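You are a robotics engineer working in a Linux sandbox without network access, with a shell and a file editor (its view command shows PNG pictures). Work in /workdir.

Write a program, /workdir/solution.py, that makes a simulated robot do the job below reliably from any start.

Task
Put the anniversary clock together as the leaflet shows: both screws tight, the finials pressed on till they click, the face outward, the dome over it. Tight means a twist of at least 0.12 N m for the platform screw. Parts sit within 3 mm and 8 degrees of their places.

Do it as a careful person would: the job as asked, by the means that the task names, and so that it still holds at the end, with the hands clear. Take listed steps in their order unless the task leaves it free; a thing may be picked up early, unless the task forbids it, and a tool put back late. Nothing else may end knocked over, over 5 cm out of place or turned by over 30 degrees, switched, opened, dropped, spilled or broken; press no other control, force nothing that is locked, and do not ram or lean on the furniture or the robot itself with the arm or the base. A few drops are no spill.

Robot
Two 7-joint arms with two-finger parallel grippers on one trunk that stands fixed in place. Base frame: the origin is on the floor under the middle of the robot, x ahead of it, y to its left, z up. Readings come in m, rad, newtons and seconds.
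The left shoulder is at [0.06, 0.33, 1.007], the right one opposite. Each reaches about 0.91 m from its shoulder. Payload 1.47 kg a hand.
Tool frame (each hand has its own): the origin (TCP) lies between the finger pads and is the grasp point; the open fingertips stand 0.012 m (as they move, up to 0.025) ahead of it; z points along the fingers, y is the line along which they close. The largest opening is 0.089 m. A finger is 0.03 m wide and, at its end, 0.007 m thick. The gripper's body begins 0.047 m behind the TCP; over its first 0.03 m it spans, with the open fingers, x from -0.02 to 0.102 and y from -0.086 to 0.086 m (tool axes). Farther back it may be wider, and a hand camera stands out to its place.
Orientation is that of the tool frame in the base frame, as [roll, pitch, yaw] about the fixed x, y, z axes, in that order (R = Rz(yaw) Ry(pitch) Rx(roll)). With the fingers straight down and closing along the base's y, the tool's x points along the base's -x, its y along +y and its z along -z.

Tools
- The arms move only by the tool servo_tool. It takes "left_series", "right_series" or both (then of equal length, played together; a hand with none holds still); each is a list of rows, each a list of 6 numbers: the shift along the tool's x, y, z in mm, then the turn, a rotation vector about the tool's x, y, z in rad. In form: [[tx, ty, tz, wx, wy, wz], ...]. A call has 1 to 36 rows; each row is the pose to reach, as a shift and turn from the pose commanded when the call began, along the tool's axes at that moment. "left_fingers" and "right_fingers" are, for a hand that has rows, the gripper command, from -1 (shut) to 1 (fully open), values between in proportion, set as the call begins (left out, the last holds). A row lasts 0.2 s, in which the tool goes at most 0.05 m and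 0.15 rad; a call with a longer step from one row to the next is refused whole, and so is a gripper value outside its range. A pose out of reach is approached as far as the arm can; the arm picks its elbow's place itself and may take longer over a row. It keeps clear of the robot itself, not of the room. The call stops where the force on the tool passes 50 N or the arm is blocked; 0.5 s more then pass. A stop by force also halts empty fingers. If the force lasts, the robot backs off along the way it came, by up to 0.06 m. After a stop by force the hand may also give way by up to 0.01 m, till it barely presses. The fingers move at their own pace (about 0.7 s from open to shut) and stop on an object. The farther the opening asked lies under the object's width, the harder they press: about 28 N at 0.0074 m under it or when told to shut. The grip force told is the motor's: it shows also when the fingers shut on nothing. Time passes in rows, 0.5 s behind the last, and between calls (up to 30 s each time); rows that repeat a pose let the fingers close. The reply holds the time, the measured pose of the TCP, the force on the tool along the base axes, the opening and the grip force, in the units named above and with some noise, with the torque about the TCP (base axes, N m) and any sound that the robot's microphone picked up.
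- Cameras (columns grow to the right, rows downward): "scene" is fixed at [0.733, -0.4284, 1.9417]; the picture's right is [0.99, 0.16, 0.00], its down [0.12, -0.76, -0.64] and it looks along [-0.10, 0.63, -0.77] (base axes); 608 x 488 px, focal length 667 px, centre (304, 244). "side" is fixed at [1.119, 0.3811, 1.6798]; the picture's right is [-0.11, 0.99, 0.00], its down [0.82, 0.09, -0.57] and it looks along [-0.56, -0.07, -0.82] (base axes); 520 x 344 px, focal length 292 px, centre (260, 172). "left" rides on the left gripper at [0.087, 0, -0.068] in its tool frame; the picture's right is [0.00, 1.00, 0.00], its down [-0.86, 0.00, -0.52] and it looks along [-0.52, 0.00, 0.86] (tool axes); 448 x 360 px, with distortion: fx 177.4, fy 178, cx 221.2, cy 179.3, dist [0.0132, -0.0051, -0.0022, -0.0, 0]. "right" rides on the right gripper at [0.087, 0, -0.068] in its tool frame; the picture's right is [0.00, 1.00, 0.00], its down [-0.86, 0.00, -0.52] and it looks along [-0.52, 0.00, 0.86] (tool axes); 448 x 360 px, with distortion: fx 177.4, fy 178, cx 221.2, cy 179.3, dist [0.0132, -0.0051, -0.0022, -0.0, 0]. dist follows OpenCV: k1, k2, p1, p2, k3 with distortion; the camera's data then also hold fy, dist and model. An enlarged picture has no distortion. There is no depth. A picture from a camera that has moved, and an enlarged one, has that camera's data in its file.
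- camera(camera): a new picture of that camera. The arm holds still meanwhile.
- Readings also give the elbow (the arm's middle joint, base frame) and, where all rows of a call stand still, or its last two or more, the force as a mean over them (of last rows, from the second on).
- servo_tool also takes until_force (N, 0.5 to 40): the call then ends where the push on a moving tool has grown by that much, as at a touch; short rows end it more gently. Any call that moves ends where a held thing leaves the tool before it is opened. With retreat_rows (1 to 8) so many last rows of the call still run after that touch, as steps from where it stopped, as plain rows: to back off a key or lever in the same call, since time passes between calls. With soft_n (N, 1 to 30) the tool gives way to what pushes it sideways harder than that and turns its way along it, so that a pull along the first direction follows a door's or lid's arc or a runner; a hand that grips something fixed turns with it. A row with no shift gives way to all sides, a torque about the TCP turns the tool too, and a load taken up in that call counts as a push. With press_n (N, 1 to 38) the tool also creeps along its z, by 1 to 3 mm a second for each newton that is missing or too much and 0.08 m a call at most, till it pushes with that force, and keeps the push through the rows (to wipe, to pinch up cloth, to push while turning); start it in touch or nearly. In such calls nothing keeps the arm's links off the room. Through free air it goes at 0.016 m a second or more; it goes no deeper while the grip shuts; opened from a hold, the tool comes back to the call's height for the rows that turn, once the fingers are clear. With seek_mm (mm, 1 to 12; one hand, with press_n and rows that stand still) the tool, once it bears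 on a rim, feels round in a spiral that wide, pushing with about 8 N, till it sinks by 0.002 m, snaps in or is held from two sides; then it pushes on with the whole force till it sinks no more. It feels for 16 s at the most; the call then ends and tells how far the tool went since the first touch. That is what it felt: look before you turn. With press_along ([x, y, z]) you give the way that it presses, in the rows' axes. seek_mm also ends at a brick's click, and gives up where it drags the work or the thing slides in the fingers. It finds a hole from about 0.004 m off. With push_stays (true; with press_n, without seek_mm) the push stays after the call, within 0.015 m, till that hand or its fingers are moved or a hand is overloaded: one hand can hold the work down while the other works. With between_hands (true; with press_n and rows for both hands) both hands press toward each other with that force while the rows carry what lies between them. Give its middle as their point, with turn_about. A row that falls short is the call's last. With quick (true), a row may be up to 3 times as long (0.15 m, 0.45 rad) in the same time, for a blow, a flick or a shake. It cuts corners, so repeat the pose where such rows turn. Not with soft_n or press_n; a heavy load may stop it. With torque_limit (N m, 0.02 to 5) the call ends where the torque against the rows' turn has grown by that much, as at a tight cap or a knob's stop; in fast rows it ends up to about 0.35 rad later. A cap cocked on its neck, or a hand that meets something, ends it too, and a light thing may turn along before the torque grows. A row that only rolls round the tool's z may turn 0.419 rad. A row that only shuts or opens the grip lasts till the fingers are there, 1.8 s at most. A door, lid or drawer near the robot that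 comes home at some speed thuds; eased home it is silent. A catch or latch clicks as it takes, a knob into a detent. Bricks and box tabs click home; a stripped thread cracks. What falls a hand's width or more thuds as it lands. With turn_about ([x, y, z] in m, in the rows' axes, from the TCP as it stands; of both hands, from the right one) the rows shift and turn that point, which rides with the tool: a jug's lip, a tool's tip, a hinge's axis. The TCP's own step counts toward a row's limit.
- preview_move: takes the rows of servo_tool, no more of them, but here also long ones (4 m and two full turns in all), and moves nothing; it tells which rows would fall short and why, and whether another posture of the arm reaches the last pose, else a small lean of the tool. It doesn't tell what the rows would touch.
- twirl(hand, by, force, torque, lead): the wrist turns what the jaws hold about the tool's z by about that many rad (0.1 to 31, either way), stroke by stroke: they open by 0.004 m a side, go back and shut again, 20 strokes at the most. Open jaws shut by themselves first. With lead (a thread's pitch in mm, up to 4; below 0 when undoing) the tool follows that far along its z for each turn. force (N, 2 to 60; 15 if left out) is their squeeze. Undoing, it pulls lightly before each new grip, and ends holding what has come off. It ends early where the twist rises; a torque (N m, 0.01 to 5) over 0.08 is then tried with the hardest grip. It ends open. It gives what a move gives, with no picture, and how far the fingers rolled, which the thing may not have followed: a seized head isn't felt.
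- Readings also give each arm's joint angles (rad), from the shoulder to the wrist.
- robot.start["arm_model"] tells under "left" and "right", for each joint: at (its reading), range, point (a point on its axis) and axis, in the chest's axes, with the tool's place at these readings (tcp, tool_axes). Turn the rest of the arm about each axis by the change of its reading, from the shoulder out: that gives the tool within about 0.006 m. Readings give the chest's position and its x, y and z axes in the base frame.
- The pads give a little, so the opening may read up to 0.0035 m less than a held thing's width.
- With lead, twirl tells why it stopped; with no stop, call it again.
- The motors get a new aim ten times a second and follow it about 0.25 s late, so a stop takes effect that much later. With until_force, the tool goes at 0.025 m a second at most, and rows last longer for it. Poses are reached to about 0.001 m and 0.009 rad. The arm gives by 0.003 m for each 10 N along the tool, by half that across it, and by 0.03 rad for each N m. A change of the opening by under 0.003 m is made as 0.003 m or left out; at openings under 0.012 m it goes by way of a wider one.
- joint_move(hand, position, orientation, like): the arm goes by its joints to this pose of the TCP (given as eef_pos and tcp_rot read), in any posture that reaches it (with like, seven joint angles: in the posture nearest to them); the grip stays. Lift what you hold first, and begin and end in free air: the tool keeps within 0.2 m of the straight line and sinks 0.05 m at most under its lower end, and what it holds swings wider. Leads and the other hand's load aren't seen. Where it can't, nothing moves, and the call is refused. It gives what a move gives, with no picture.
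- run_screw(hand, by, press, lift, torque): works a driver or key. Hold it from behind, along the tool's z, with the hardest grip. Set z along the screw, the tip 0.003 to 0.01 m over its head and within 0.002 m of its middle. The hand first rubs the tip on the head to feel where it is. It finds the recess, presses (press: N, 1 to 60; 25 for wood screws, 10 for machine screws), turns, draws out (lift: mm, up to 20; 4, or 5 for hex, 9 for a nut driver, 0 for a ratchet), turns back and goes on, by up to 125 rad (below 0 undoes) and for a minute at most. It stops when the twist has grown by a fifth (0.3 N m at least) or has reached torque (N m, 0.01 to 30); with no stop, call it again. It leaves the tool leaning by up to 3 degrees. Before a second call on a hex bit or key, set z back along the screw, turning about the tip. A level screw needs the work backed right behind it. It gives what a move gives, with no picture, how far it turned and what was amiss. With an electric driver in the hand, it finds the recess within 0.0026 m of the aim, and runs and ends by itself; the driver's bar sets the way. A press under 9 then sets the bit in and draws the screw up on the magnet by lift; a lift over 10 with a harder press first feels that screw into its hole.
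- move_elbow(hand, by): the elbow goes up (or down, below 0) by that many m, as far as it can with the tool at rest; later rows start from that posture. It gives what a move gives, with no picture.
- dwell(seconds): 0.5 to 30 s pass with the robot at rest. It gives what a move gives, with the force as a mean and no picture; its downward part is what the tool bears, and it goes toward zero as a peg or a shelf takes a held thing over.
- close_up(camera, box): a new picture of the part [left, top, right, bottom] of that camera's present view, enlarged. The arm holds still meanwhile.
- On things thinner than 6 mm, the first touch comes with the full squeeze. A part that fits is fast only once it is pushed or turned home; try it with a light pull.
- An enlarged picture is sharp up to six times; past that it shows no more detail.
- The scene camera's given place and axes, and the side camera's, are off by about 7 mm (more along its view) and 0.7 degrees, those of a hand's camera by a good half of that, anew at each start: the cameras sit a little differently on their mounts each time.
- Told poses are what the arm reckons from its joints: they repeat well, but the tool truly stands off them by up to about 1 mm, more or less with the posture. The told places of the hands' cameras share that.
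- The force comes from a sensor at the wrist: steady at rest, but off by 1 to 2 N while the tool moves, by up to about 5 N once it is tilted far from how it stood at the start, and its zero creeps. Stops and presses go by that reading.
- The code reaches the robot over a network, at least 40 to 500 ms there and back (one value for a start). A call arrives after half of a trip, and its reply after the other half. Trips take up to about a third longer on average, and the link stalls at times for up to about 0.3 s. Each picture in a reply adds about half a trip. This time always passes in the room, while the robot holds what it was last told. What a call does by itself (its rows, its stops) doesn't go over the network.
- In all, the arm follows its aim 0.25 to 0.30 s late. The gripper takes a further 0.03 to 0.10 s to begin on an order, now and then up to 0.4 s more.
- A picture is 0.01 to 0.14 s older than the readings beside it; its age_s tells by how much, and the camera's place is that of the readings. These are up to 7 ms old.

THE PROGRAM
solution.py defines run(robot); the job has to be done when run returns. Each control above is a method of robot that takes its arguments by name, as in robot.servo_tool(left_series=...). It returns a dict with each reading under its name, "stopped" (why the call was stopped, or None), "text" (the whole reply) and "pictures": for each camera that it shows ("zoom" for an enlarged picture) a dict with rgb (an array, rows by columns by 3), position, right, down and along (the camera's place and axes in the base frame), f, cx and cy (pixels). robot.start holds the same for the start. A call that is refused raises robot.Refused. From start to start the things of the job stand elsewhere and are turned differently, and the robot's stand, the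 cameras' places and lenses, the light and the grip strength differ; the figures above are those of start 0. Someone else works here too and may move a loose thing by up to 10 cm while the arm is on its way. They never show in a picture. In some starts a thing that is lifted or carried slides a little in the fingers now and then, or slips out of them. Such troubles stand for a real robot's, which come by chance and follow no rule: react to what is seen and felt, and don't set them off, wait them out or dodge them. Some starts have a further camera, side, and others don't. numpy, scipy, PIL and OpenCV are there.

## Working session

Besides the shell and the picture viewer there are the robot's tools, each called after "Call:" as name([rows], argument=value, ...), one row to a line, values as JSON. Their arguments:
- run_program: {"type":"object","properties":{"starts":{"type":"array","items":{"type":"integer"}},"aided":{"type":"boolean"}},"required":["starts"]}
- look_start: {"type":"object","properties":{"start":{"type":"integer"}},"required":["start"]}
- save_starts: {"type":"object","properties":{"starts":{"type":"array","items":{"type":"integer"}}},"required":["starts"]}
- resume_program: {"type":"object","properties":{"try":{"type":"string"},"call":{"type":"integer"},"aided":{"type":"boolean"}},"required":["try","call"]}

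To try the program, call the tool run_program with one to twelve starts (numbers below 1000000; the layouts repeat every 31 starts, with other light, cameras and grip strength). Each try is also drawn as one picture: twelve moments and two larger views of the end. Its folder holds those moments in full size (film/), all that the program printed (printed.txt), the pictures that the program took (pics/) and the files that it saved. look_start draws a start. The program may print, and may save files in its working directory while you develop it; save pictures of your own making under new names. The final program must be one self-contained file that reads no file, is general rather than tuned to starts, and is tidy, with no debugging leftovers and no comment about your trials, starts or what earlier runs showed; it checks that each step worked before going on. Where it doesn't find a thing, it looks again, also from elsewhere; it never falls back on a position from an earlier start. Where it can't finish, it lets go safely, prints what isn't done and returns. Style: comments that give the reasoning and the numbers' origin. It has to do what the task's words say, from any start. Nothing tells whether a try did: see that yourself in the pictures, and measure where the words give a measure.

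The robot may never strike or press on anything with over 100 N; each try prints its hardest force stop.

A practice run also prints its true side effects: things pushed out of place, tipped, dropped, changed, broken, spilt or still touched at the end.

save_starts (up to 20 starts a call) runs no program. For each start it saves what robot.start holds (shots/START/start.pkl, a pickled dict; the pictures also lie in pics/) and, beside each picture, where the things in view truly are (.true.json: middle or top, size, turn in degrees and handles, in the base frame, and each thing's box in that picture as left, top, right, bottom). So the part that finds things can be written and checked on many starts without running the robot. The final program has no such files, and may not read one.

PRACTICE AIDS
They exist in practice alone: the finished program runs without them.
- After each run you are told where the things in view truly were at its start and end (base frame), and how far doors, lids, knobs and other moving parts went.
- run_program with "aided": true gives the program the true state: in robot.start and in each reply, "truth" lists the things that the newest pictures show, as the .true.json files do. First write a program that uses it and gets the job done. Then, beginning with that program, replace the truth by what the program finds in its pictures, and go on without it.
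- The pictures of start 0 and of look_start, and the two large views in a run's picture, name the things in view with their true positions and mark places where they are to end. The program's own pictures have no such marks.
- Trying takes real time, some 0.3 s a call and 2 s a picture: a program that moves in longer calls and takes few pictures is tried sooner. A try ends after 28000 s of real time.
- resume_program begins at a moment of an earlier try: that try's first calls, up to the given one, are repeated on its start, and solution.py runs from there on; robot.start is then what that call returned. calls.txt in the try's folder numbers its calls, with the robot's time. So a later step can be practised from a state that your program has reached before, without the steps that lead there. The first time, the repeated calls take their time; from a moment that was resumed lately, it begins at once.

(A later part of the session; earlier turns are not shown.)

```bash
cd /workdir; cat dev/build.py; cat dev/dbg.py; cat src/a_geom.py src/b_solid.py
```

```text
import glob,sys,pickle,base64
src=''.join(open(f).read() for f in sorted(glob.glob('/workdir/src/*.py'))).rstrip()+'\n'
for f in sys.argv[1:]:
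    if f.endswith('.pkl'): src+='\nimport pickle,base64\nSTATE=globals().get("STATE",[])+[base64.b64decode(%r)]\n'%base64.b64encode(open(f,'rb').read())
    elif '=' in f: src+='\n'+f+'\n'
    else: src+='\n\n'+open(f).read()
compile(src,'solution.py','exec'); open('/workdir/solution.py','w').write(src); print(len(src.splitlines()),'lines')
import pickle, time, traceback
np.set_printoptions(suppress=True, linewidth=200, precision=2)
NAMES={'clock base':'base','pendulum':'pendulum','pendulum weight':'weight','pillar':'pillar','platform':'platform','clock movement':'movement','clock face':'face','clear dome':'dome','platform screw':'screw','finial':'finial','stubby screwdriver':'screwdriver'}
def overlay(view,items,others=()):
    im=view.rgb[:,:,::-1].copy()
    for solid,T in items:
        pl,n,wi,wo=outline(view,solid,T,others,4)
        for p,w in zip(view.project(apply(T,pl)),wi):
            cv2.circle(im,(int(round(p[0]*16)),int(round(p[1]*16))),8,(255,0,255) if w==BRASS else (0,0,255),-1,cv2.LINE_AA,4)
    return im
LOG=open('log.txt','a') if not globals().get('OFFLINE') else None
def log(*a):
    if LOG: print(*a,file=LOG,flush=True)
    elif globals().get('VERBOSE',1): print(*a)
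QL=[]
class Counted:
    def __init__(s,r): s.r=r; s.n=globals().get('CALL0',0); s.start=r.start; s.Refused=r.Refused; s.truth=r.start.get('truth'); s.last=r.start
    def __getattr__(s,k):
        f=getattr(s.r,k)
        def g(**a):
            s.n+=1
            try: out=f(**a)
            except s.Refused as e:
                h=a.get('hand','left'); log('   #%d REFUSED'%s.n,k,e,np.array(a.get('like',0)),'from',s.last[h+'_joint angles'],np.array(a.get('position',0)),'other',s.last[HANDS[h=='left']+'_eef_pos']); raise
            if out.get('truth'): s.truth=out['truth']
            if k=='joint_move':
                h=a['hand']; d=np.array(out[h+'_joint angles'])-a['like']; log('   #%d jm'%s.n,h,'dt %.1f'%(out['t']-s.last['t']),'dq %.2f'%np.abs(np.array(a['like'])-s.last[h+'_joint angles']).max(),'dp %.2f'%norm(np.array(a['position'])-s.last[h+'_eef_pos']),'miss %.2f %.1f'%(norm(d),1000*norm(np.array(a['position'])-out[h+'_eef_pos'])),np.array(a['like']).round(1),out['stopped'] or '',out.get('heard') or '')
            elif k not in('close_up','servo_tool','camera','dwell'): log('   #%d'%s.n,k,a,'->',{q:v for q,v in out.items() if not q.startswith(('left','right','chest','text','pictures','truth'))})
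            elif out.get('heard') or (out.get('stopped') and 'until_force' not in a): log('   #%d'%s.n,k,'heard',out.get('heard'),'stopped',out.get('stopped'))
            if any('out of reach' in q for q in out) or 'blocked' in str(out.get('stopped')):
                h=a.get('hand') or ('left' if 'left_series' in a else 'right')
                log('   #%d SHORT'%s.n,h,'pos',out[h+'_eef_pos'],'rot',out[h+'_tcp_rot'],'q',out[h+'_joint angles'],'elbow',out[h+'_elbow'],'rows',len(a.get(h+'_series',[])),np.round(a.get(h+'_series',[[0]])[-1],2),'from',s.last[h+'_eef_pos'],s.last[h+'_tcp_rot'],s.last[h+'_joint angles'])
            if k in('servo_tool','joint_move','twirl','move_elbow'):
                h=a.get('hand') or ('left' if 'left_series' in a else 'right')
                QL.append((s.n,h,k,a.get(h+'_series'),*[[r[h+'_'+x] for x in('eef_pos','tcp_rot','joint angles','elbow')] for r in(s.last,out)]))
                if len(QL)%20==0: pickle.dump(QL,open('q.pkl','wb'))
            if 'left_eef_pos' in out: s.last=out
            return out
        return g
class Noting:
    def dump(self,f,v,**k): pickle.dump(dict(rgb=v.rgb,f=v.f,c=v.centre,told=v.told,off=v.eye.offset,red=v.eye.table_red,arm=[x.name for x in self.arms if x.eye is v.eye][0],w=[x.opening for x in self.arms if x.eye is v.eye][0],world=self.state(),**k),open(f+'.pkl','wb'))
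    def note(self,tag,*a):
        if tag=='survey':
            for k,v in enumerate(a[0]):
                cv2.imwrite('n%04d_pan%d.jpg'%(self.robot.n,k),overlay(v,[t.placed for t in self.world.things]))
                if globals().get('KEEP'): self.dump('n%04d_pan%d'%(self.robot.n,k),v)
            a=['table %.4f'%self.world.table]+['\n      %s %s t%.0f'%(p.kind.name,(p.middle*1000).round(0),np.degrees(angle(p.pose[:3,2],UP))) for p in self.world.parts if not p.host]
        if tag=='step' and self.base and LOG: self.save(''.join(c for c in a[0].replace('fit the','').replace('to go','') if c.isalnum()))
        if len(a)>=3 and isinstance(a[0],Thing):
            th,T,views=a[:3]; nm=th.kind.name if th.kind else 'bit'
            others=self.world.near(th.middle,th.solid.radius+.06,[th]+[x.held[0] for x in self.arms if x.held]) if th.kind else ()
            for k,v in enumerate(views):
                f='n%04d_%s_%s%d'%(self.robot.n,tag.replace(' ',''),nm,k)
                cv2.imwrite(f+'.jpg',overlay(v,[(th.solid,T)],others))
                if globals().get('KEEP'): self.dump(f,v,T=T,T0=th.pose,name=nm,held=[(x.held[0].kind.name,x.held[1]) for x in self.arms if x.held])
            a=(nm,(apply(T,th.solid.middle)*1000).round(1),'tilt %.1f'%np.degrees(angle(T[:3,2],UP)))+a[3:]
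        log('#%d t=%.0f'%(self.robot.n,self.link.reply['t']),tag,*[round(float(x),4) if isinstance(x,float) else x for x in a])
    def free_hands(self):
        import sys
        if sys.exc_info()[1]: log('TROUBLE',sys.exc_info()[1],[f.name for f in traceback.extract_tb(sys.exc_info()[2])]); self.ntroubles=getattr(self,'ntroubles',0)+1
        super().free_hands()
        if getattr(self,'ntroubles',0)>=globals().get('MAXT',99): self.TRIES=0
    def state(self):
        P=self.world.parts; W=self.world
        return dict(n=self.robot.n,table=W.table,top=W.top,boards=[b.pose for b in W.boards],scenery=[b.pose for b in W.scenery],parts=[(p.kind.name,p.pose,P.index(p.host) if p.host else None) for p in P],
          seats=[(P.index(s.thing) if s.thing else None,s.snug,s.tight) for s in self.seats],cradle=self.cradle,eyes=[(a.eye.offset,a.eye.table_red) for a in self.arms],
          lens={h:{k:self.lens[h][k] for k in('f','cx','cy')} for h in HANDS},arm_model=self.robot.start['arm_model'],reply={k:v for k,v in self.link.reply.items() if k not in('pictures','text','truth','arm_model')})
    def save(self,name): pickle.dump(self.state(),open('s%04d_%s.pkl'%(self.robot.n,name),'wb'))
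    def restore(self,s):
        W=self.world=World(s['table']); W.top=s['top']; W.boards=[Thing(b,T) for b,T in zip((LEFT_BOARD,RIGHT_BOARD),s['boards'])]; W.scenery=[Thing(LEAFLET,T) for T in s['scenery']]
        P=W.parts=[part(n,T) for n,T,h in s['parts']]
        for p,(n,T,h) in zip(P,s['parts']): p.host=None if h is None else P[h]
        for q,(i,a,b) in zip(self.seats,s['seats']): q.thing=None if i is None else P[i]; q.snug,q.tight=a,b
        self.base=next(p for p in P if p.kind.name=='base'); self.cradle=s['cradle']; self.vantages={k:[] for k in range(3)}
        for a,(o,g) in zip(self.arms,s['eyes']): a.eye.offset,a.eye.table_red=o,g
        self.restored=True; self.settle_in()
    def survey(self,afresh=False):
        if getattr(self,'restored',False): self.restored=False
        else: super().survey(afresh)
class Dev(Noting,Job): pass
def begin(cls,robot):
    r=Counted(robot); s=min(map(pickle.loads,STATE),key=lambda s:sum(norm(np.array(s['reply'][h+'_eef_pos'])-robot.start[h+'_eef_pos']) for h in HANDS)) if 'STATE' in globals() else None
    if s: r.n=globals().get("CALL0",s["n"]); r.start=dict(r.start); r.start['arm_model']=s['arm_model']; r.start['pictures']={h:dict(s['lens'][h],rgb=np.zeros((360,448,3),np.uint8)) for h in HANDS}
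    j=cls(r); j.seats=[q for q in j.seats if q.kind.name not in globals().get('SKIP',())]
    if s: j.restore(s)
    return j
def run(robot):
    t0=time.time(); j=begin(Dev,robot)
    try: j.work()
    except Exception: print(traceback.format_exc()[-200:]); log(traceback.format_exc())
    try: j.finish()
    except Exception: log(traceback.format_exc())
    pickle.dump(QL,open('q.pkl','wb')); print('calls',j.robot.n,'t %.0f real %.0f'%(j.link.reply['t'],time.time()-t0))
import collections
import contextlib
import functools
import itertools
import warnings

import cv2
import numpy as np
from numpy.linalg import inv
from scipy import ndimage
from scipy.spatial import ConvexHull, cKDTree
from scipy.spatial.transform import Rotation

MM = 1e-3
UP = np.array([0.0, 0.0, 1.0])
HANDS = ("left", "right")


# ---------------------------------------------------------------- poses (4 x 4 matrices)

def unit(v):
    v = np.asarray(v, float)
    return v / max(np.linalg.norm(v), 1e-12)


def norm(v):
    return float(np.linalg.norm(v))


def shift(x=0.0, y=0.0, z=0.0):
    T = np.eye(4)
    T[:3, 3] = x, y, z
    return T


def turn(x=0.0, y=0.0, z=0.0):
    """The pose turned by this rotation vector."""
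    T = np.eye(4)
    T[:3, :3] = cv2.Rodrigues(np.array([x, y, z], float))[0]
    return T


def raised(T, height):
    return shift(z=height) @ T


def apply(T, points):
    return np.asarray(points, float) @ T[:3, :3].T + T[:3, 3]


def to_row(T):
    """Shift and rotation vector of a pose."""
    return np.r_[T[:3, 3], Rotation.from_matrix(T[:3, :3]).as_rotvec()]


def from_row(row):
    return shift(*row[:3]) @ turn(*row[3:])


def frame(origin, z, x):
    """The pose with this z axis and its x axis as near to x as can be."""
    z = unit(z)
    x = np.asarray(x, float) - z * (z @ x)
    x = unit(x if norm(x) > 1e-6 else np.cross(z, [0.3, 0.9, 0.1]))
    T = np.eye(4)
    T[:3] = np.c_[x, np.cross(z, x), z, origin]
    return T


def angle(a, b):
    return float(np.arctan2(norm(np.cross(a, b)), np.dot(a, b)))


def swing(a, b, share=1.0):
    """That share of the shortest turn from direction a to direction b."""
    axis = np.cross(a, b)
    if norm(axis) < 1e-9:
        axis = np.cross(a, [0.3, 0.9, 0.1])
    return turn(*(unit(axis) * angle(a, b) * share))


def level(azimuth):
    return np.array([np.cos(azimuth), np.sin(azimuth), 0.0])


def azimuth(v):
    return float(np.arctan2(v[1], v[0]))


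def upright(T):
    """T with its tilt taken out."""
    return frame(T[:3, 3], UP, swing(T[:3, 2], UP)[:3, :3] @ T[:3, 0])


# ---------------------------------------------------------------- solids made of convex pieces

BRASS, STEEL, HOLE, BLACK, BLUE, WOOD, HEAD, DIAL, OTHER, NOTHING = range(10)


class Piece:
    """A convex solid of one stuff, from points in mm."""

    def __init__(self, points, stuff):
        hull = ConvexHull(np.asarray(points, float) * MM)
        self.points = hull.points[hull.vertices]
        keep = np.unique(hull.equations.round(5), axis=0, return_index=True)[1]
        self.planes = hull.equations[keep]
        self.middle = (self.points.min(0) + self.points.max(0)) / 2
        self.radius = np.linalg.norm(self.points - self.middle, axis=1).max()
        self.stuff = stuff

    def entry(self, origin, rays):
        """How far along each ray it enters the piece (inf where it misses)."""
        out = np.full(len(rays), np.inf)
        to = self.middle - origin
        near = np.flatnonzero(to @ to - (rays @ to) ** 2 < self.radius ** 2)
        if len(near):
            slope = rays[near] @ self.planes[:, :3].T
            t = -(self.planes[:, :3] @ origin + self.planes[:, 3]) / np.where(slope == 0, 1e-12, slope)
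            enter = np.where(slope < 0, t, -np.inf).max(1)
            leave = np.where(slope >= 0, t, np.inf).min(1)
            out[near] = np.where((enter < leave) & (enter > 0), enter, np.inf)
        return out

    def distance(self, points):
        """Distance of points from the piece, negative inside (a little short off its corners)."""
        return (points @ self.planes[:, :3].T + self.planes[:, 3]).max(1)


def turned(profile, stuff=BRASS, at=(0, 0), sides=24):
    """A convex turned piece from (radius, height) pairs."""
    a = np.arange(sides) * 2 * np.pi / sides
    return Piece([(at[0] + r * np.cos(t), at[1] + r * np.sin(t), z) for r, z in profile for t in a], stuff)


def block(x, y, z, stuff=BRASS, yaw=0.0):
    """A box; a single number for an extent means from minus to plus that."""
    spans = [(-s, s) if np.isscalar(s) else s for s in (x, y, z)]
    return Piece(apply(turn(z=yaw), list(itertools.product(*spans))), stuff)


def pin(at, foot, top, radius=1.8):
    return turned([(radius, foot), (radius, top - 0.7), (radius - 0.7, top)], STEEL, at, 16)


def mouth(at, z, radius):
    """The dark opening of a hole: a film on the face at height z."""
    return turned([(radius, z - 0.04), (radius, z + 0.04)], HOLE, at, 16)


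def thinned(points, spacing):
    """One point for each cube of that size."""
    return points[np.unique(np.floor(points / spacing).astype(np.int64) @ [1, 10 ** 5, 10 ** 10], return_index=True)[1]]


def skin(piece, spacing):
    """Points all over a piece's surface."""
    out = [piece.points]
    for a, b, c in piece.points[ConvexHull(piece.points).simplices]:
        n = int(max(norm(a - b), norm(b - c), norm(c - a)) / spacing * 1.4) + 1
        i, j = np.triu_indices(n + 1)
        out.append(a + np.outer(i, b - a) / n + np.outer(n - j, c - a) / n)
    return thinned(np.vstack(out), spacing)


class Solid:
    """Pieces that show in a picture, and clear ones that are only in the way."""

    def __init__(self, pieces, clear=(), spacing=2 * MM):
        self.pieces, self.clear, self.spacing = list(pieces), list(clear), spacing
        self.points = np.vstack([p.points for p in self.pieces + self.clear])
        self.low, self.high = self.points.min(0), self.points.max(0)
        self.middle = (self.low + self.high) / 2
        self.radius = np.linalg.norm(self.points - self.middle, axis=1).max()

    def cloud(self):
        bulk = [p for p in self.pieces + self.clear if p.stuff != HOLE]
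        return thinned(np.vstack([skin(p, self.spacing) for p in bulk]), self.spacing)
```

```bash
cd /workdir; sed -n 1,420p src/i_job.py
```

```text
# ---------------------------------------------------------------- the job

TIGHT = 0.19    # N m; well over the 0.12 asked for, but short of the 0.3 at which the whole clock turns along


class Seat:
    """Where a part goes on its host, and how far above that place it meets its socket, pin or rod (mm)."""

    def __init__(self, name, host, place, entry, clear=None):
        self.kind, self.host, self.offset = KINDS[name], host, shift(*np.array(place) * MM)
        self.entry, self.clear = entry * MM, (clear or entry) * MM    # from clear up it can move sideways
        self.release = SHANK * MM - 0.6 * MM if name == "screw" else 0.0    # a screw is let go before it is in
        self.catch = 1.6 * MM if name == "finial" else 0.0    # a finial stays that high till it is pressed home
        self.thing, self.snug, self.tight = None, False, False


def leaflet_steps():
    platform = PLINTH + PILLAR_HEIGHT
    return [Seat("pendulum", "base", (0, 0, PLINTH), 7),
            *[Seat("weight", "pendulum", (x * ARM_PIN, y * ARM_PIN, ARM_TOP), 13.3)
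              for x, y in ((1, 1), (-1, -1), (1, -1), (-1, 1))],
            *[Seat("pillar", "base", (s * ROD, 0, PLINTH), ROD_TOP - PLINTH) for s in SIDES],
            Seat("platform", "base", (0, 0, platform), ROD_TOP - platform),
            *[Seat("screw", "base", (s * ROD, 0, platform + PLATFORM_THICK - SHANK), SHANK) for s in SIDES],
            Seat("movement", "platform", (0, 0, PLATFORM_THICK), 8.3),
            *[Seat("finial", "movement", (s * 17, 2, CASE_TOP), 6.5) for s in SIDES],
            Seat("face", "movement", (0, -13, 3), 18.3),
            Seat("dome", "base", (0, 0, LEDGE), PLINTH - LEDGE, 150)]


def laid_level(thing):
    """The same pose for a round part, spun so that its y axis is level: pads then close level on it too."""
    T = thing.pose
    if thing.kind.round and abs(T[2, 2]) < 0.9995:
        return frame(T[:3, 3], T[:3, 2], UP)
    return T


def grounded(solid, pose):
    """A part's attitude as a rest: with its middle over the origin, and just clear of height zero."""
    return shift(*-apply(pose, solid.middle)[:2], MM - apply(pose, solid.points)[:, 2].min()) @ pose


def topples(pose):
    """Ways to stand a platform that has fallen over on an end or an edge, so that it tips onto its flat underside."""
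    along = unit(pose[:3, 0] * [1, 1, 0])
    swings = [0.45 * along] + [by * np.cross(UP, along) for by in (1.85, 2.0, 2.15)]
    for T in (grounded(PLATFORM, turn(*s * by) @ pose) for by in swings for s in SIDES):
        if T[2, 2] > 0.2:    # it falls away from its pins, and is to land in the middle of its spot
            yield shift(*0.65 * apply(T, PLATFORM.middle)[2] * unit(T[:3, 2] * [1, 1, 0])) @ T, 1 - 2 * T[2, 2]


class Planner(Scout):
    def __init__(self, robot):
        super().__init__(robot)
        self.seats = leaflet_steps()
        self.screws = [seat for seat in self.seats if seat.kind.name == "screw"]
        self.cradle = None    # how the screwdriver lay on its board
        self.detours = 0      # since a part was last fitted; each makes the next one less welcome

    def host(self, seat):
        return next((other.thing for other in self.seats if other.kind.name == seat.host), self.base)

    def goal(self, seat):
        return self.host(seat).pose @ seat.offset

    def takes(self, arm, thing, grips, skew=0.0):
        """With a skew, the fingers come wider open and turned by that much, and swing the part round as they close."""
        about, poses = shift(*thing.middle), laid_level(thing) @ thing.kind.symmetry
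        poses = np.concatenate([about @ turn(z=yaw) @ inv(about) @ poses for yaw in {skew, -skew}])
        spare = OPEN_BY + 1.4 * min(thing.solid.radius, 0.025) * np.sin(skew)
        return Stances(arm, self.room(arm, [thing]), grips, poses, 0.04, spare, 10 * skew)

    def puts(self, arm, things, seat):
        # From low down the camera sees neither pin nor hole.
        grips = [g for g in seat.kind.grips if not g.point[0] and g.camera_high and (seat.kind.name != "screw" or g.axial)]
        turns = spins(2) if seat.kind.name == "movement" else seat.kind.symmetry
        poses, costs = raised(self.goal(seat), seat.release) @ turns, 0.0
        if seat.kind.name == "movement":
            # It fits either way round; but with its front turned right away, the wrist can't bring the face round to it.
            for face in self.loose(KINDS["face"]):
                away = unit((poses[0, :3, 3] - self.nearer_arm(face.middle).shoulder) * [1, 1, 0])
                costs = np.where(-poses[:, :3, 1] @ away > 0.7, np.inf, 0)
        # A flat view tells little of how far off the place is; a finial's small hole forgives that least.
        costs = costs + np.array([[4 * max(-g.pose[2, 0] - 0.4, 0) + 8 * (seat.kind.name == "finial") * max(-g.pose[2, 0] - 0.1, 0)]
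                                  for g in grips])
        return Stances(arm, self.room(arm, things), grips, poses, seat.clear + 0.025, LET_GO_BY, costs)

    def spots(self, thing, arms, away_from):
        """Free, flat places on the table where these arms work at ease, and their costs."""
        world = self.world
        radius = max(lengths(apply(rest, thing.solid.points)[:, :2]).max() for rest in thing.kind.rests)
        # Clear of the walls, and no nearer to the table's edge than the boards are: a round part may roll.
        grid = np.array(list(itertools.product(np.arange(radius - 0.6, 0.6 - radius, 0.01),
                                               np.arange(radius - 0.13, 0.25, 0.01), [0])))
        places, rim = apply(world.centre, grid), ConvexHull(world.top).equations
        places[:, 2] = world.ground(places)
        points = Room(world, [thing]).fine
        room = cKDTree(points[:, :2]).query(places[:, :2])[0] - radius
        tall = cKDTree(points[points[:, 2] > world.table + 0.05, :2]).query(places[:, :2])[0] - radius
        cost = (10 * np.maximum(0.04 - room, 0) + 8 * np.maximum(0.11 - tall, 0) + 5 * np.maximum(-0.06 - grid[:, 1], 0)
                + 10 * np.maximum(np.abs(grid[:, 0]) - 0.4, 0) + 0.5 * lengths(places - thing.middle))
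        cost[(room < 0.006) | ((places[:, :2] @ rim[:, :2].T + rim[:, 2]).max(1) > -radius - 0.02)] = np.inf
        for arm in arms:
            cost += 12 * np.maximum(lengths((places - arm.shoulder)[:, :2]) - 0.62 - 2 * radius, 0)
        for other in away_from:    # and off the side from which a hand comes to it
            near = other.middle + np.outer([0, 0.06, 0.12], unit(self.nearer_arm(other.middle).shoulder - other.middle))
            apart = lengths((places[:, None] - near)[..., :2]).min(1)
            cost += 15 * np.maximum(0.06 + 2 * radius + 0.8 * other.solid.radius - apart, 0)
        if away_from:
            cost[lengths((places - thing.middle)[:, :2]) < 0.05] = np.inf
        chosen = []
        for i in np.argsort(cost):
            if len(chosen) < 6 and np.isfinite(cost[i]) and all(norm(places[i] - places[k]) > 0.035 for k in chosen):
                chosen.append(i)
        return places[chosen], cost[chosen]

    @staticmethod
    def handier_rests(thing):
        """The ways to set a part down that are no worse than its present one, and their costs."""
        kind, now = thing.kind, thing.kind.nearest_rest(thing.pose)
        rests = [(rest, 2.5 * k) for k, rest in enumerate(kind.rests[:now + 1])]
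        # The fingers are 31 mm wide, so a small part that is turned far over hangs clear of the table and is let go there.
        if kind.name == "weight" and now:
            rests += [(raised(kind.rests[0], height * MM), height / 8) for height in (5, 8)]
        return rests

    def layings(self, arm, thing, grips, rests, fitter, away_from=(), onward=()):
        """The stances for setting a part down on a free spot, in one of these rests; onward are those at its seats."""
        kind, options = thing.kind, [(thing.pose, np.inf, 0)]
        for place, cost in zip(*self.spots(thing, {arm, fitter}, away_from)):
            to_fitter = unit((fitter.shoulder - place) * [1, 1, 0])
            for (rest, more), yaw, flip in itertools.product(rests, ROUND, spins(2) if kind.round else kind.symmetry):
                pose = shift(*place) @ yaw @ rest @ flip
                # A part that leans or lies is easiest to stand up if its top is toward the shoulder.
                askew = norm(pose[:2, 2]) - pose[:3, 2] @ to_fitter
                unchanged = angle(pose[:3, 2], thing.pose[:3, 2]) < 0.4 and norm(place - thing.middle) < 0.07
                options.append((pose, cost + 4 * unchanged, more + 0.6 * askew))
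        (poses, costs, awkward), room = map(np.array, zip(*options)), self.room(arm, [thing])
        # One that is left lying had better be able to go straight on to a seat from there.
        lying, ways = (poses[:, 2, 2] < 0.5) & bool(onward), []
        alike = kind.symmetry[np.abs(kind.symmetry[:, 1, 1]) > 0.999] if kind.round else kind.symmetry
        for taker, like in itertools.product(self.arms if lying.any() else (), alike):
            seats = [puts for puts in onward if puts.arm is taker]
            takes = Stances(taker, room, seats[0].grips, poses @ like, 0.04, OPEN_BY, np.where(lying, 0, np.inf))
            ways += [(takes, g, takes.grips[g].cost + min(puts.best(g)[0] for puts in seats))
                     for g in np.flatnonzero(np.isfinite(takes.bound + np.min([puts.bound for puts in seats], axis=0)))]
        awkward, costs = awkward + 2 * lying, costs + lying * self.detours
        hoped = np.where(lying, np.min([awkward] + [takes.rough[g] + rest for takes, g, rest in ways], axis=0), awkward)

        @functools.cache
        def let_down(k):
            best = awkward[k]
            for takes, g, rest in ways if lying[k] else ():
                if takes.rough[g, k] + rest < best:
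                    best = min(best, takes.cost(g, k, best - rest) + rest)
            return best - hoped[k]

        return Stances(arm, room, grips, poses, 0.03, grips[0].let_go_by, costs + hoped, let_down)

    def staging_plan(self, arm, thing, fitter, away_from=(), onward=()):
        """Set the part down in a handier rest, or at least at a handier place."""
        kind, plan = thing.kind, Plan()
        if thing.solid is SCREW and thing.pose[2, 2] < -0.9 and not away_from:
            plan = best_plan(thing, self.takes(arm, thing, BY_SHANK))
            plan.passes_to = best_plan(thing, self.layings(self.other(arm), thing, BY_FLANGE, self.handier_rests(thing)[:2], fitter))
            plan.cost += plan.passes_to.cost / 4    # there is no other way, so it need not be handy
            if plan.cost < 6:
                return plan
        puts = self.layings(arm, thing, kind.grips, self.handier_rests(thing), fitter, away_from, onward)
        swings = abs(thing.pose[2, 2]) < 0.99 if kind.round else kind.name != "platform"    # that one is too long
        for skew in (0, 0.3, 0.55):
            if plan.cost > puts.bound.min() + 10 * skew + 2 and (not skew or swings):
                plan = cheapest([plan, best_plan(thing, self.takes(arm, thing, kind.grips, skew), puts)])
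        if plan.cost > 12 and thing.solid.radius < 0.06:
            plan = cheapest([plan, self.rough_plan(arm, thing, fitter, away_from)])
        return cheapest([Plan(), plan])

    def rough_plan(self, arm, thing, fitter, away_from):
        """Get hold of a part anyhow, and bring it into the open."""
        floors, rests = set(self.world.ground(apply(thing.pose, thing.solid.points))), [(grounded(thing.solid, thing.pose), 3)]
        choice = [thing.solid.middle], ROUND, (0, 0.25, 0.5)
        if thing.solid is PLATFORM:
            choice = [thing.solid.middle + [x, 0, 0] for x in (0, -0.036, 0.036)], spins(2), (0, 0.3, 0.55, 0.8, 0.95, 1.1)
            rests += list(topples(thing.pose)) if thing.kind.nearest_rest(thing.pose) else []
        grips = [grip for floor in floors for grip in rough_grips(thing, floor, *choice)]
        if not grips:
            return Plan()
        room, puts = self.room(arm, [thing]), self.layings(arm, thing, grips, rests, fitter, away_from)
        return cheapest(best_plan(thing, Stances(arm, room, grips, thing.pose[None], 0.04, spare, cost), puts)
                        for spare, cost in ((OPEN_BY, 0), (OPEN_BY / 2, 1)))

    def plan(self, arms, things, seats):
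        """The next carry. Of like parts the most awkward goes first, while it still has the choice of seats.

        It goes straight to a seat if that is nearly as easy as the seat allows; else it is set down for a better grip.
        """
        puts = {(arm, seat): self.puts(arm, things, seat) for arm in self.arms for seat in seats}
        ideal, plans = cheapest(best_plan(None, put) for put in puts.values()), []
        for thing in things:
            takes = {arm: self.takes(arm, thing, puts[arm, seats[0]].grips) for arm in arms}
            plan = cheapest(best_plan(thing, takes[arm], puts[arm, seat], seat=seat) for arm in arms for seat in seats)
            if ideal.arm and plan.cost > ideal.cost + 2 + self.detours:
                detour = cheapest(self.staging_plan(arm, thing, ideal.arm, (), list(puts.values())) for arm in arms)
                detour.cost += ideal.cost + 1
                plan = detour if detour.cost + self.detours < plan.cost else plan
            plans.append(plan)
        plan = max(plans, key=lambda plan: plan.cost if plan.arm else 0)
        self.note("plan", seats[0].kind.name, ideal.arm and ideal.arm.name, ideal.cost, plan.arm and plan.arm.name, plan.cost,
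                  "direct" if plan.seat else "staged", plan.grip and to_row(inv(plan.grip.pose)) * 1000)
        return plan

    def aside_plan(self, arms, thing, wanted):
        """Out of the way of the wanted part above all, and of the clock and the other loose parts."""
        others = [other for other in self.world.parts if not other.host and other is not thing]
        return cheapest(self.staging_plan(arm, thing, arm, [wanted] + others) for arm in arms)

    def hindrance(self, thing, planning, cost):
        """A loose neighbour that, put aside, makes a plan much cheaper; alone if possible, else as the first of several."""
        parts = self.world.parts
        near = sorted((other for other in parts if not other.host and other not in (self.base, thing)),
                      key=lambda other: norm((other.middle - thing.middle)[:2]) - 1.8 * other.solid.radius)[:3]
        asides = [plan for other in near for plan in [self.aside_plan(self.arms, other, thing)] if plan.arm]
        for gone, aside in itertools.product(([], [plan.thing for plan in asides]), asides):
            self.world.parts = [other for other in parts if other not in gone + [aside.thing]]
            self.world.parts.append(part(aside.thing.kind.name, aside.put))
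            freed = planning(self.arms, [thing]).cost
            self.world.parts = parts
            self.note("without", aside.thing.kind.name, len(gone), cost, freed)
            if freed < cost - 3:
                return aside.thing
        return None

    def driver_plan(self, arms, driver):
        """How to take the driver and give it a stroke on each screw that is still to be tightened; with one hand if it can."""
        def strokes(arm, grips):
            return [Strokes(arm, self.room(arm, [driver]), grips, raised(self.goal(seat), 0.006) @ ROUND, 0.026, 0)
                    for seat in self.screws if not seat.tight]

        # With the camera on the handle's side, the handle would hide the blade.
        grips, plans = [g for g in driver.kind.grips if g.camera_high and g.pose[2, 0] < 0], []
        for arm in arms:
            passing = best_plan(driver, self.takes(arm, driver, BY_NECK))
            passing.passes_to = best_plan(driver, *strokes(self.other(arm), FROM_BEHIND))
            passing.cost += passing.passes_to.cost + 1
            plans += [passing, best_plan(driver, self.takes(arm, driver, grips), *strokes(arm, grips))]
        plan = cheapest([Plan()] + plans)
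        self.note("plan driver", plan.arm and plan.arm.name, plan.cost, plan.passes_to and plan.passes_to.cost, plan.grip and to_row(inv(plan.grip.pose)) * 1000)
        return plan

    def sweep_plan(self, thing):
        """A straight push with the shut fingers that brings a hemmed-in part into the open: arm, first and last pose."""
        world, options, (boxes, corners) = self.world, [], hand_shape(0.0)
        points, others = apply(thing.pose, thing.solid.cloud), cKDTree(Room(world, [thing]).fine)
        floor, rooms = world.ground(points).min(), {arm: self.room(arm, [thing]) for arm in self.arms}
        leans = [(0, 0), *itertools.product((0.3, 0.6, 0.8, 1.0), (0, -0.4, 0.4))]
        for way in ROUND[:, :3, 0]:
            # It must stay on its level, and not be driven into anything.
            passed, across = [points + s * way for s in (0.005, 0.01, 0.02, 0.03, 0.04)], np.cross(UP, way)
            free = [others.query(moved)[0].min() for moved in passed]
            if np.diff([others.query(points)[0].min()] + free)[:2].min() < -MM or (world.ground(passed) != floor).any():
                continue
            behind = thing.middle + ((points - thing.middle) @ way).min() * way
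            for arm, spin, (lean, bearing) in itertools.product(self.arms, spins(4), leans):
                out = azimuth(thing.middle - arm.shoulder)
                T = frame(behind, np.sin(lean) * level(out + bearing) - np.cos(lean) * UP, way) @ spin @ shift(z=-fingertip(0))
                T = raised(T, floor - apply(T, corners)[:, 2].min())
                path = np.array([shift(*s * way + height * UP) @ T for s, height in
                                 [(-0.024, 0.04), (-0.024, 0.02)] + [(s, 0) for s in np.arange(-0.024, 0.033, 0.008)]])
                cost = (arm.strain(path).max() + 2 * lean + abs(bearing) + tightness(min(free[2:]), 0.02, 0.003)
                        + 0.5 * way @ level(out) + world.misgivings(arm, path[:1])[0])
                options += [(cost + abs(aside) / 8 + height / 4, arm, shift(*(aside * across + height * UP) * MM) @ path)
                            for aside in (0, 4, -4, 8, -8) for height in (2, 5) if np.isfinite(cost)]
        best = np.inf, None
        for cost, arm, path in sorted(options, key=lambda option: option[0]):
            if cost < best[0] and box_gaps(points, path[-3], boxes[:1], 1)[0] < -2 * MM and not rooms[arm].pierced(path, boxes).any():
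                gap = min(min(*rooms[arm].gap(T, boxes, corners), rooms[arm].forearm_gap(arm, T) - 4 * MM) for T in path)
                if cost + tightness(gap, 4 * MM, MM) < best[0] and rooms[arm].suits(arm, path[0]):
                    best = cost + tightness(gap, 4 * MM, MM), (arm, path[2], path[-1])
        self.note("sweep", best[0])
        return best[1]

    def stowing_plan(self, arms, driver):
        grips, home = driver.kind.grips, self.world.boards[1].pose @ self.cradle
        return cheapest(best_plan(driver, self.takes(arm, driver, grips),
                                  Stances(arm, self.room(arm, [driver]), grips, home @ ROUND, 0.03, LET_GO_BY))
                        for arm in arms)


class Fitter(Planner):
    HARD = 7    # a plan's cost from which it has several tight spots

    def take(self, things, planning, clearings=2):
        """Choose a part and a grip, look closely, choose the grip again by what was seen, and pick the part up."""
        if not things:
            raise Trouble("the part is nowhere to be seen")
        first = planning(self.arms, things)
        thing = first.thing or things[0]
        views = self.examine(first.arm or self.nearer_arm(thing.middle), thing)
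        if thing.solid is SCREWDRIVER and self.cradle is None:
            self.cradle = inv(self.world.boards[1].pose) @ thing.pose
        plan = planning([first.arm], [thing]) if first.arm else first
        if plan.cost > first.cost + 1 or not plan.arm:
            plan = planning(self.arms, [thing])
        other = clearings and plan.cost > self.HARD and self.hindrance(thing, planning, plan.cost)
        if other:
            aside = self.take([other], lambda arms, _: self.aside_plan(arms, other, thing), 0)
            self.set_down(aside.arm, aside.put)
            return self.take([thing], planning, clearings - 1)
        if not plan.arm:
            if clearings and thing.solid.radius < 0.05 and self.sweep_out(thing):
                return self.take([thing], planning, clearings - 1)
            raise Trouble(f"no hand can take the {thing.kind.name} as it lay")
        self.pick(plan, views)
        return self.hand_over(plan.arm).plan if plan.passes_to else plan

    def sweep_out(self, thing):
        sweep = self.sweep_plan(thing)
        if sweep:
            arm, first, last = sweep
            self.travel(arm, raised(first, 0.04), raised(first, 0.02), opening=0)
            why = arm.go(first, last, step=3 * MM, until_force=4)
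            self.note("swept", why, (arm.pose - last)[:3, 3] * 1000)
            self.move(arm, raised(arm.aim, 0.04), step=0.015)
            thing.pose = shift(*0.012 * unit((last - first)[:3, 3])) @ thing.pose    # if it has not rolled off sooner
        return bool(sweep)

    def lay_aside(self, arm):
        """Set a held part down on any free spot: in one of its rests if the arm can, else just as it hangs."""
        (thing, held), grip = arm.held, arm.plan.grip
        thing.pose = arm.pose @ held
        rests = [(rest, k) for k, rest in enumerate(thing.kind.rests)] + [(grounded(thing.solid, thing.pose), 6)]
        plan = best_plan(thing, self.layings(arm, thing, [Grip(thing.solid, inv(held), grip.point, grip.width, 0)], rests, arm))
        if plan.arm:
            self.set_down(arm, plan.put, look=False)

    def free_hands(self):
        """After a trouble: put down what a hand still holds, and get the fingers up and away from the work."""
        self.world.doubt()
        for remedy in (self.feel_hold, lambda arm: self.put_back(arm, look=False), self.lay_aside, self.lay_aside):
            for arm in self.arms:
                with contextlib.suppress(Trouble):
                    if arm.held:
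                        remedy(arm)
        for arm in self.arms:
            with contextlib.suppress(Trouble):
                if not arm.held and (arm.aim[2, 3] < self.world.table + 0.22 or self.other(arm).held):
                    arm.grip(arm.opening + OPEN_BY)
                    arm.go(backed(arm.aim, 0.04), step=0.01, until_force=12)

    def bring(self, seats):
        """One carry: to one of these like seats, or to a place for a better grip."""
        if len(self.loose(seats[0].kind)) < len(seats) and self.search_seats(seats):
            return
        if seats[0].kind.name in ("platform", "movement"):    # these hide the rods once they are in the hand
            self.sight_rods()
        plan = self.take(self.loose(seats[0].kind), lambda arms, things: self.plan(arms, things, seats))
        if plan.seat:
            self.insert(plan.arm, plan.seat)
            self.detours = 0
        else:
            self.set_down(plan.arm, plan.put)
            self.detours += 1

    def search_seats(self, seats):
        """A part that is missing from the table may have dropped onto its place. Returns whether one sits there well."""
        for seat in seats:
            goal, views = self.goal(seat), []
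            thing = part(seat.kind.name, goal)
            for _ in range(2):
                views.append(self.look(self.nearer_arm(thing.middle), thing.middle, thing.solid.radius + 0.004, views))
            thing.pose, share = self.fit_on_seat(thing, seat, views)
            self.note("on seat", thing, thing.pose, views, share, to_row(inv(goal) @ thing.pose) * 1000)
            if share > 0.62 and all(norm(other.middle - thing.middle) > 0.005 for other in self.loose(seat.kind)):
                self.world.parts.append(thing)
                off = (thing.pose - goal)[:3, 3]
                if (norm(off[:2]) < 1.2 * MM and angle(thing.pose[:3, 2], UP) < 0.1
                        and -MM < off[2] < (SHANK + 0.3 if seat in self.screws else 2) * MM + seat.catch):
                    thing.pose, thing.host, seat.thing = goal, self.host(seat), thing
                    return True
        return False

    def fit_on_seat(self, thing, seat, views):
        """A part may have stuck on its way down, and a short one may hang cocked from the end of its pin."""
        cocks = [np.eye(4)] + [yaw @ turn(y=0.25) @ inv(yaw) for yaw in spins(4) if thing.solid.radius < 0.02]
        guesses = [raised(thing.pose, seat.entry) @ cock @ shift(z=lift - seat.entry)
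                   for lift in np.arange(0, min(seat.entry, 0.012) + 0.003, 0.003) for cock in cocks]
        return max((self.refit(thing, views, FREE, 2 * MM, T) for T in guesses), key=lambda fitted: fitted[1])

    def glimpse(self, arm, point, radius):
        view = self.snap(arm, point, radius)
        view.hidden_by += [(thing.solid, view.tool @ pose) for thing, pose in filter(None, [arm.held])]
        return view

    def measure_host(self, arm, seat):
        """Fit what this seat is on in the held part's own view, so that the camera's errors cancel."""
        base, host = self.base, self.host(seat)
        if host.solid in (BASE, PENDULUM):    # from higher seats the base is hidden
            # Only its rods tell how the round base is turned, and the pillars hide them.
            bare = not any(other.thing for other in self.seats if other.kind.name == "pillar")
            self.follow(arm, base, [0, 0, 0.035], 0.085, [0.002, 0.002, 2e-4, 1e-3, 1e-3, 0.02 if bare else 5e-4])
        if host is not base:
            doubt = [6e-4, 6e-4, 2e-4, 0.003, 0.003, 0.06] if host.solid is PENDULUM else [0.001, 0.001, 2e-4, 0.003, 0.003, 0.02]
            self.follow(arm, host, host.solid.middle * [1, 1, 0.7], host.solid.radius * 0.85, doubt)

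    def follow(self, arm, thing, place, radius, doubt):
        view = self.glimpse(arm, apply(thing.pose, place), radius)
        pose, share = self.refit(thing, [view], belief(doubt), 2.5 * MM)
        self.note("host", thing, pose, [view], share, to_row(inv(thing.pose) @ pose) * 1000)
        if share < 0.27:
            raise Trouble(f"the {thing.kind.name} is not where it was")
        carrier = thing if thing.solid is PENDULUM else self.base    # all else sits on pins, with hardly any play
        self.world.shift_with_load(carrier, pose @ inv(thing.pose) @ carrier.pose)

    def sight_mark(self, arm, seat):
        """By how much a seat's pin, its rod's end or the screw in that is off its believed place; None if it doesn't show."""
        solid, guess = FINIAL_PIN if seat.kind.name == "finial" else SCREW if seat.snug else ROD_END, self.goal(seat)
        view = self.glimpse(arm, apply(guess, solid.middle), 0.015)
        prior = belief([0.002, 0.002, 1e-5, 1e-4, 1e-4, 1e-4])
        pose, share = max((fit(solid, shift(x, y) @ guess, [view], prior, reach=1.5 * MM)
```

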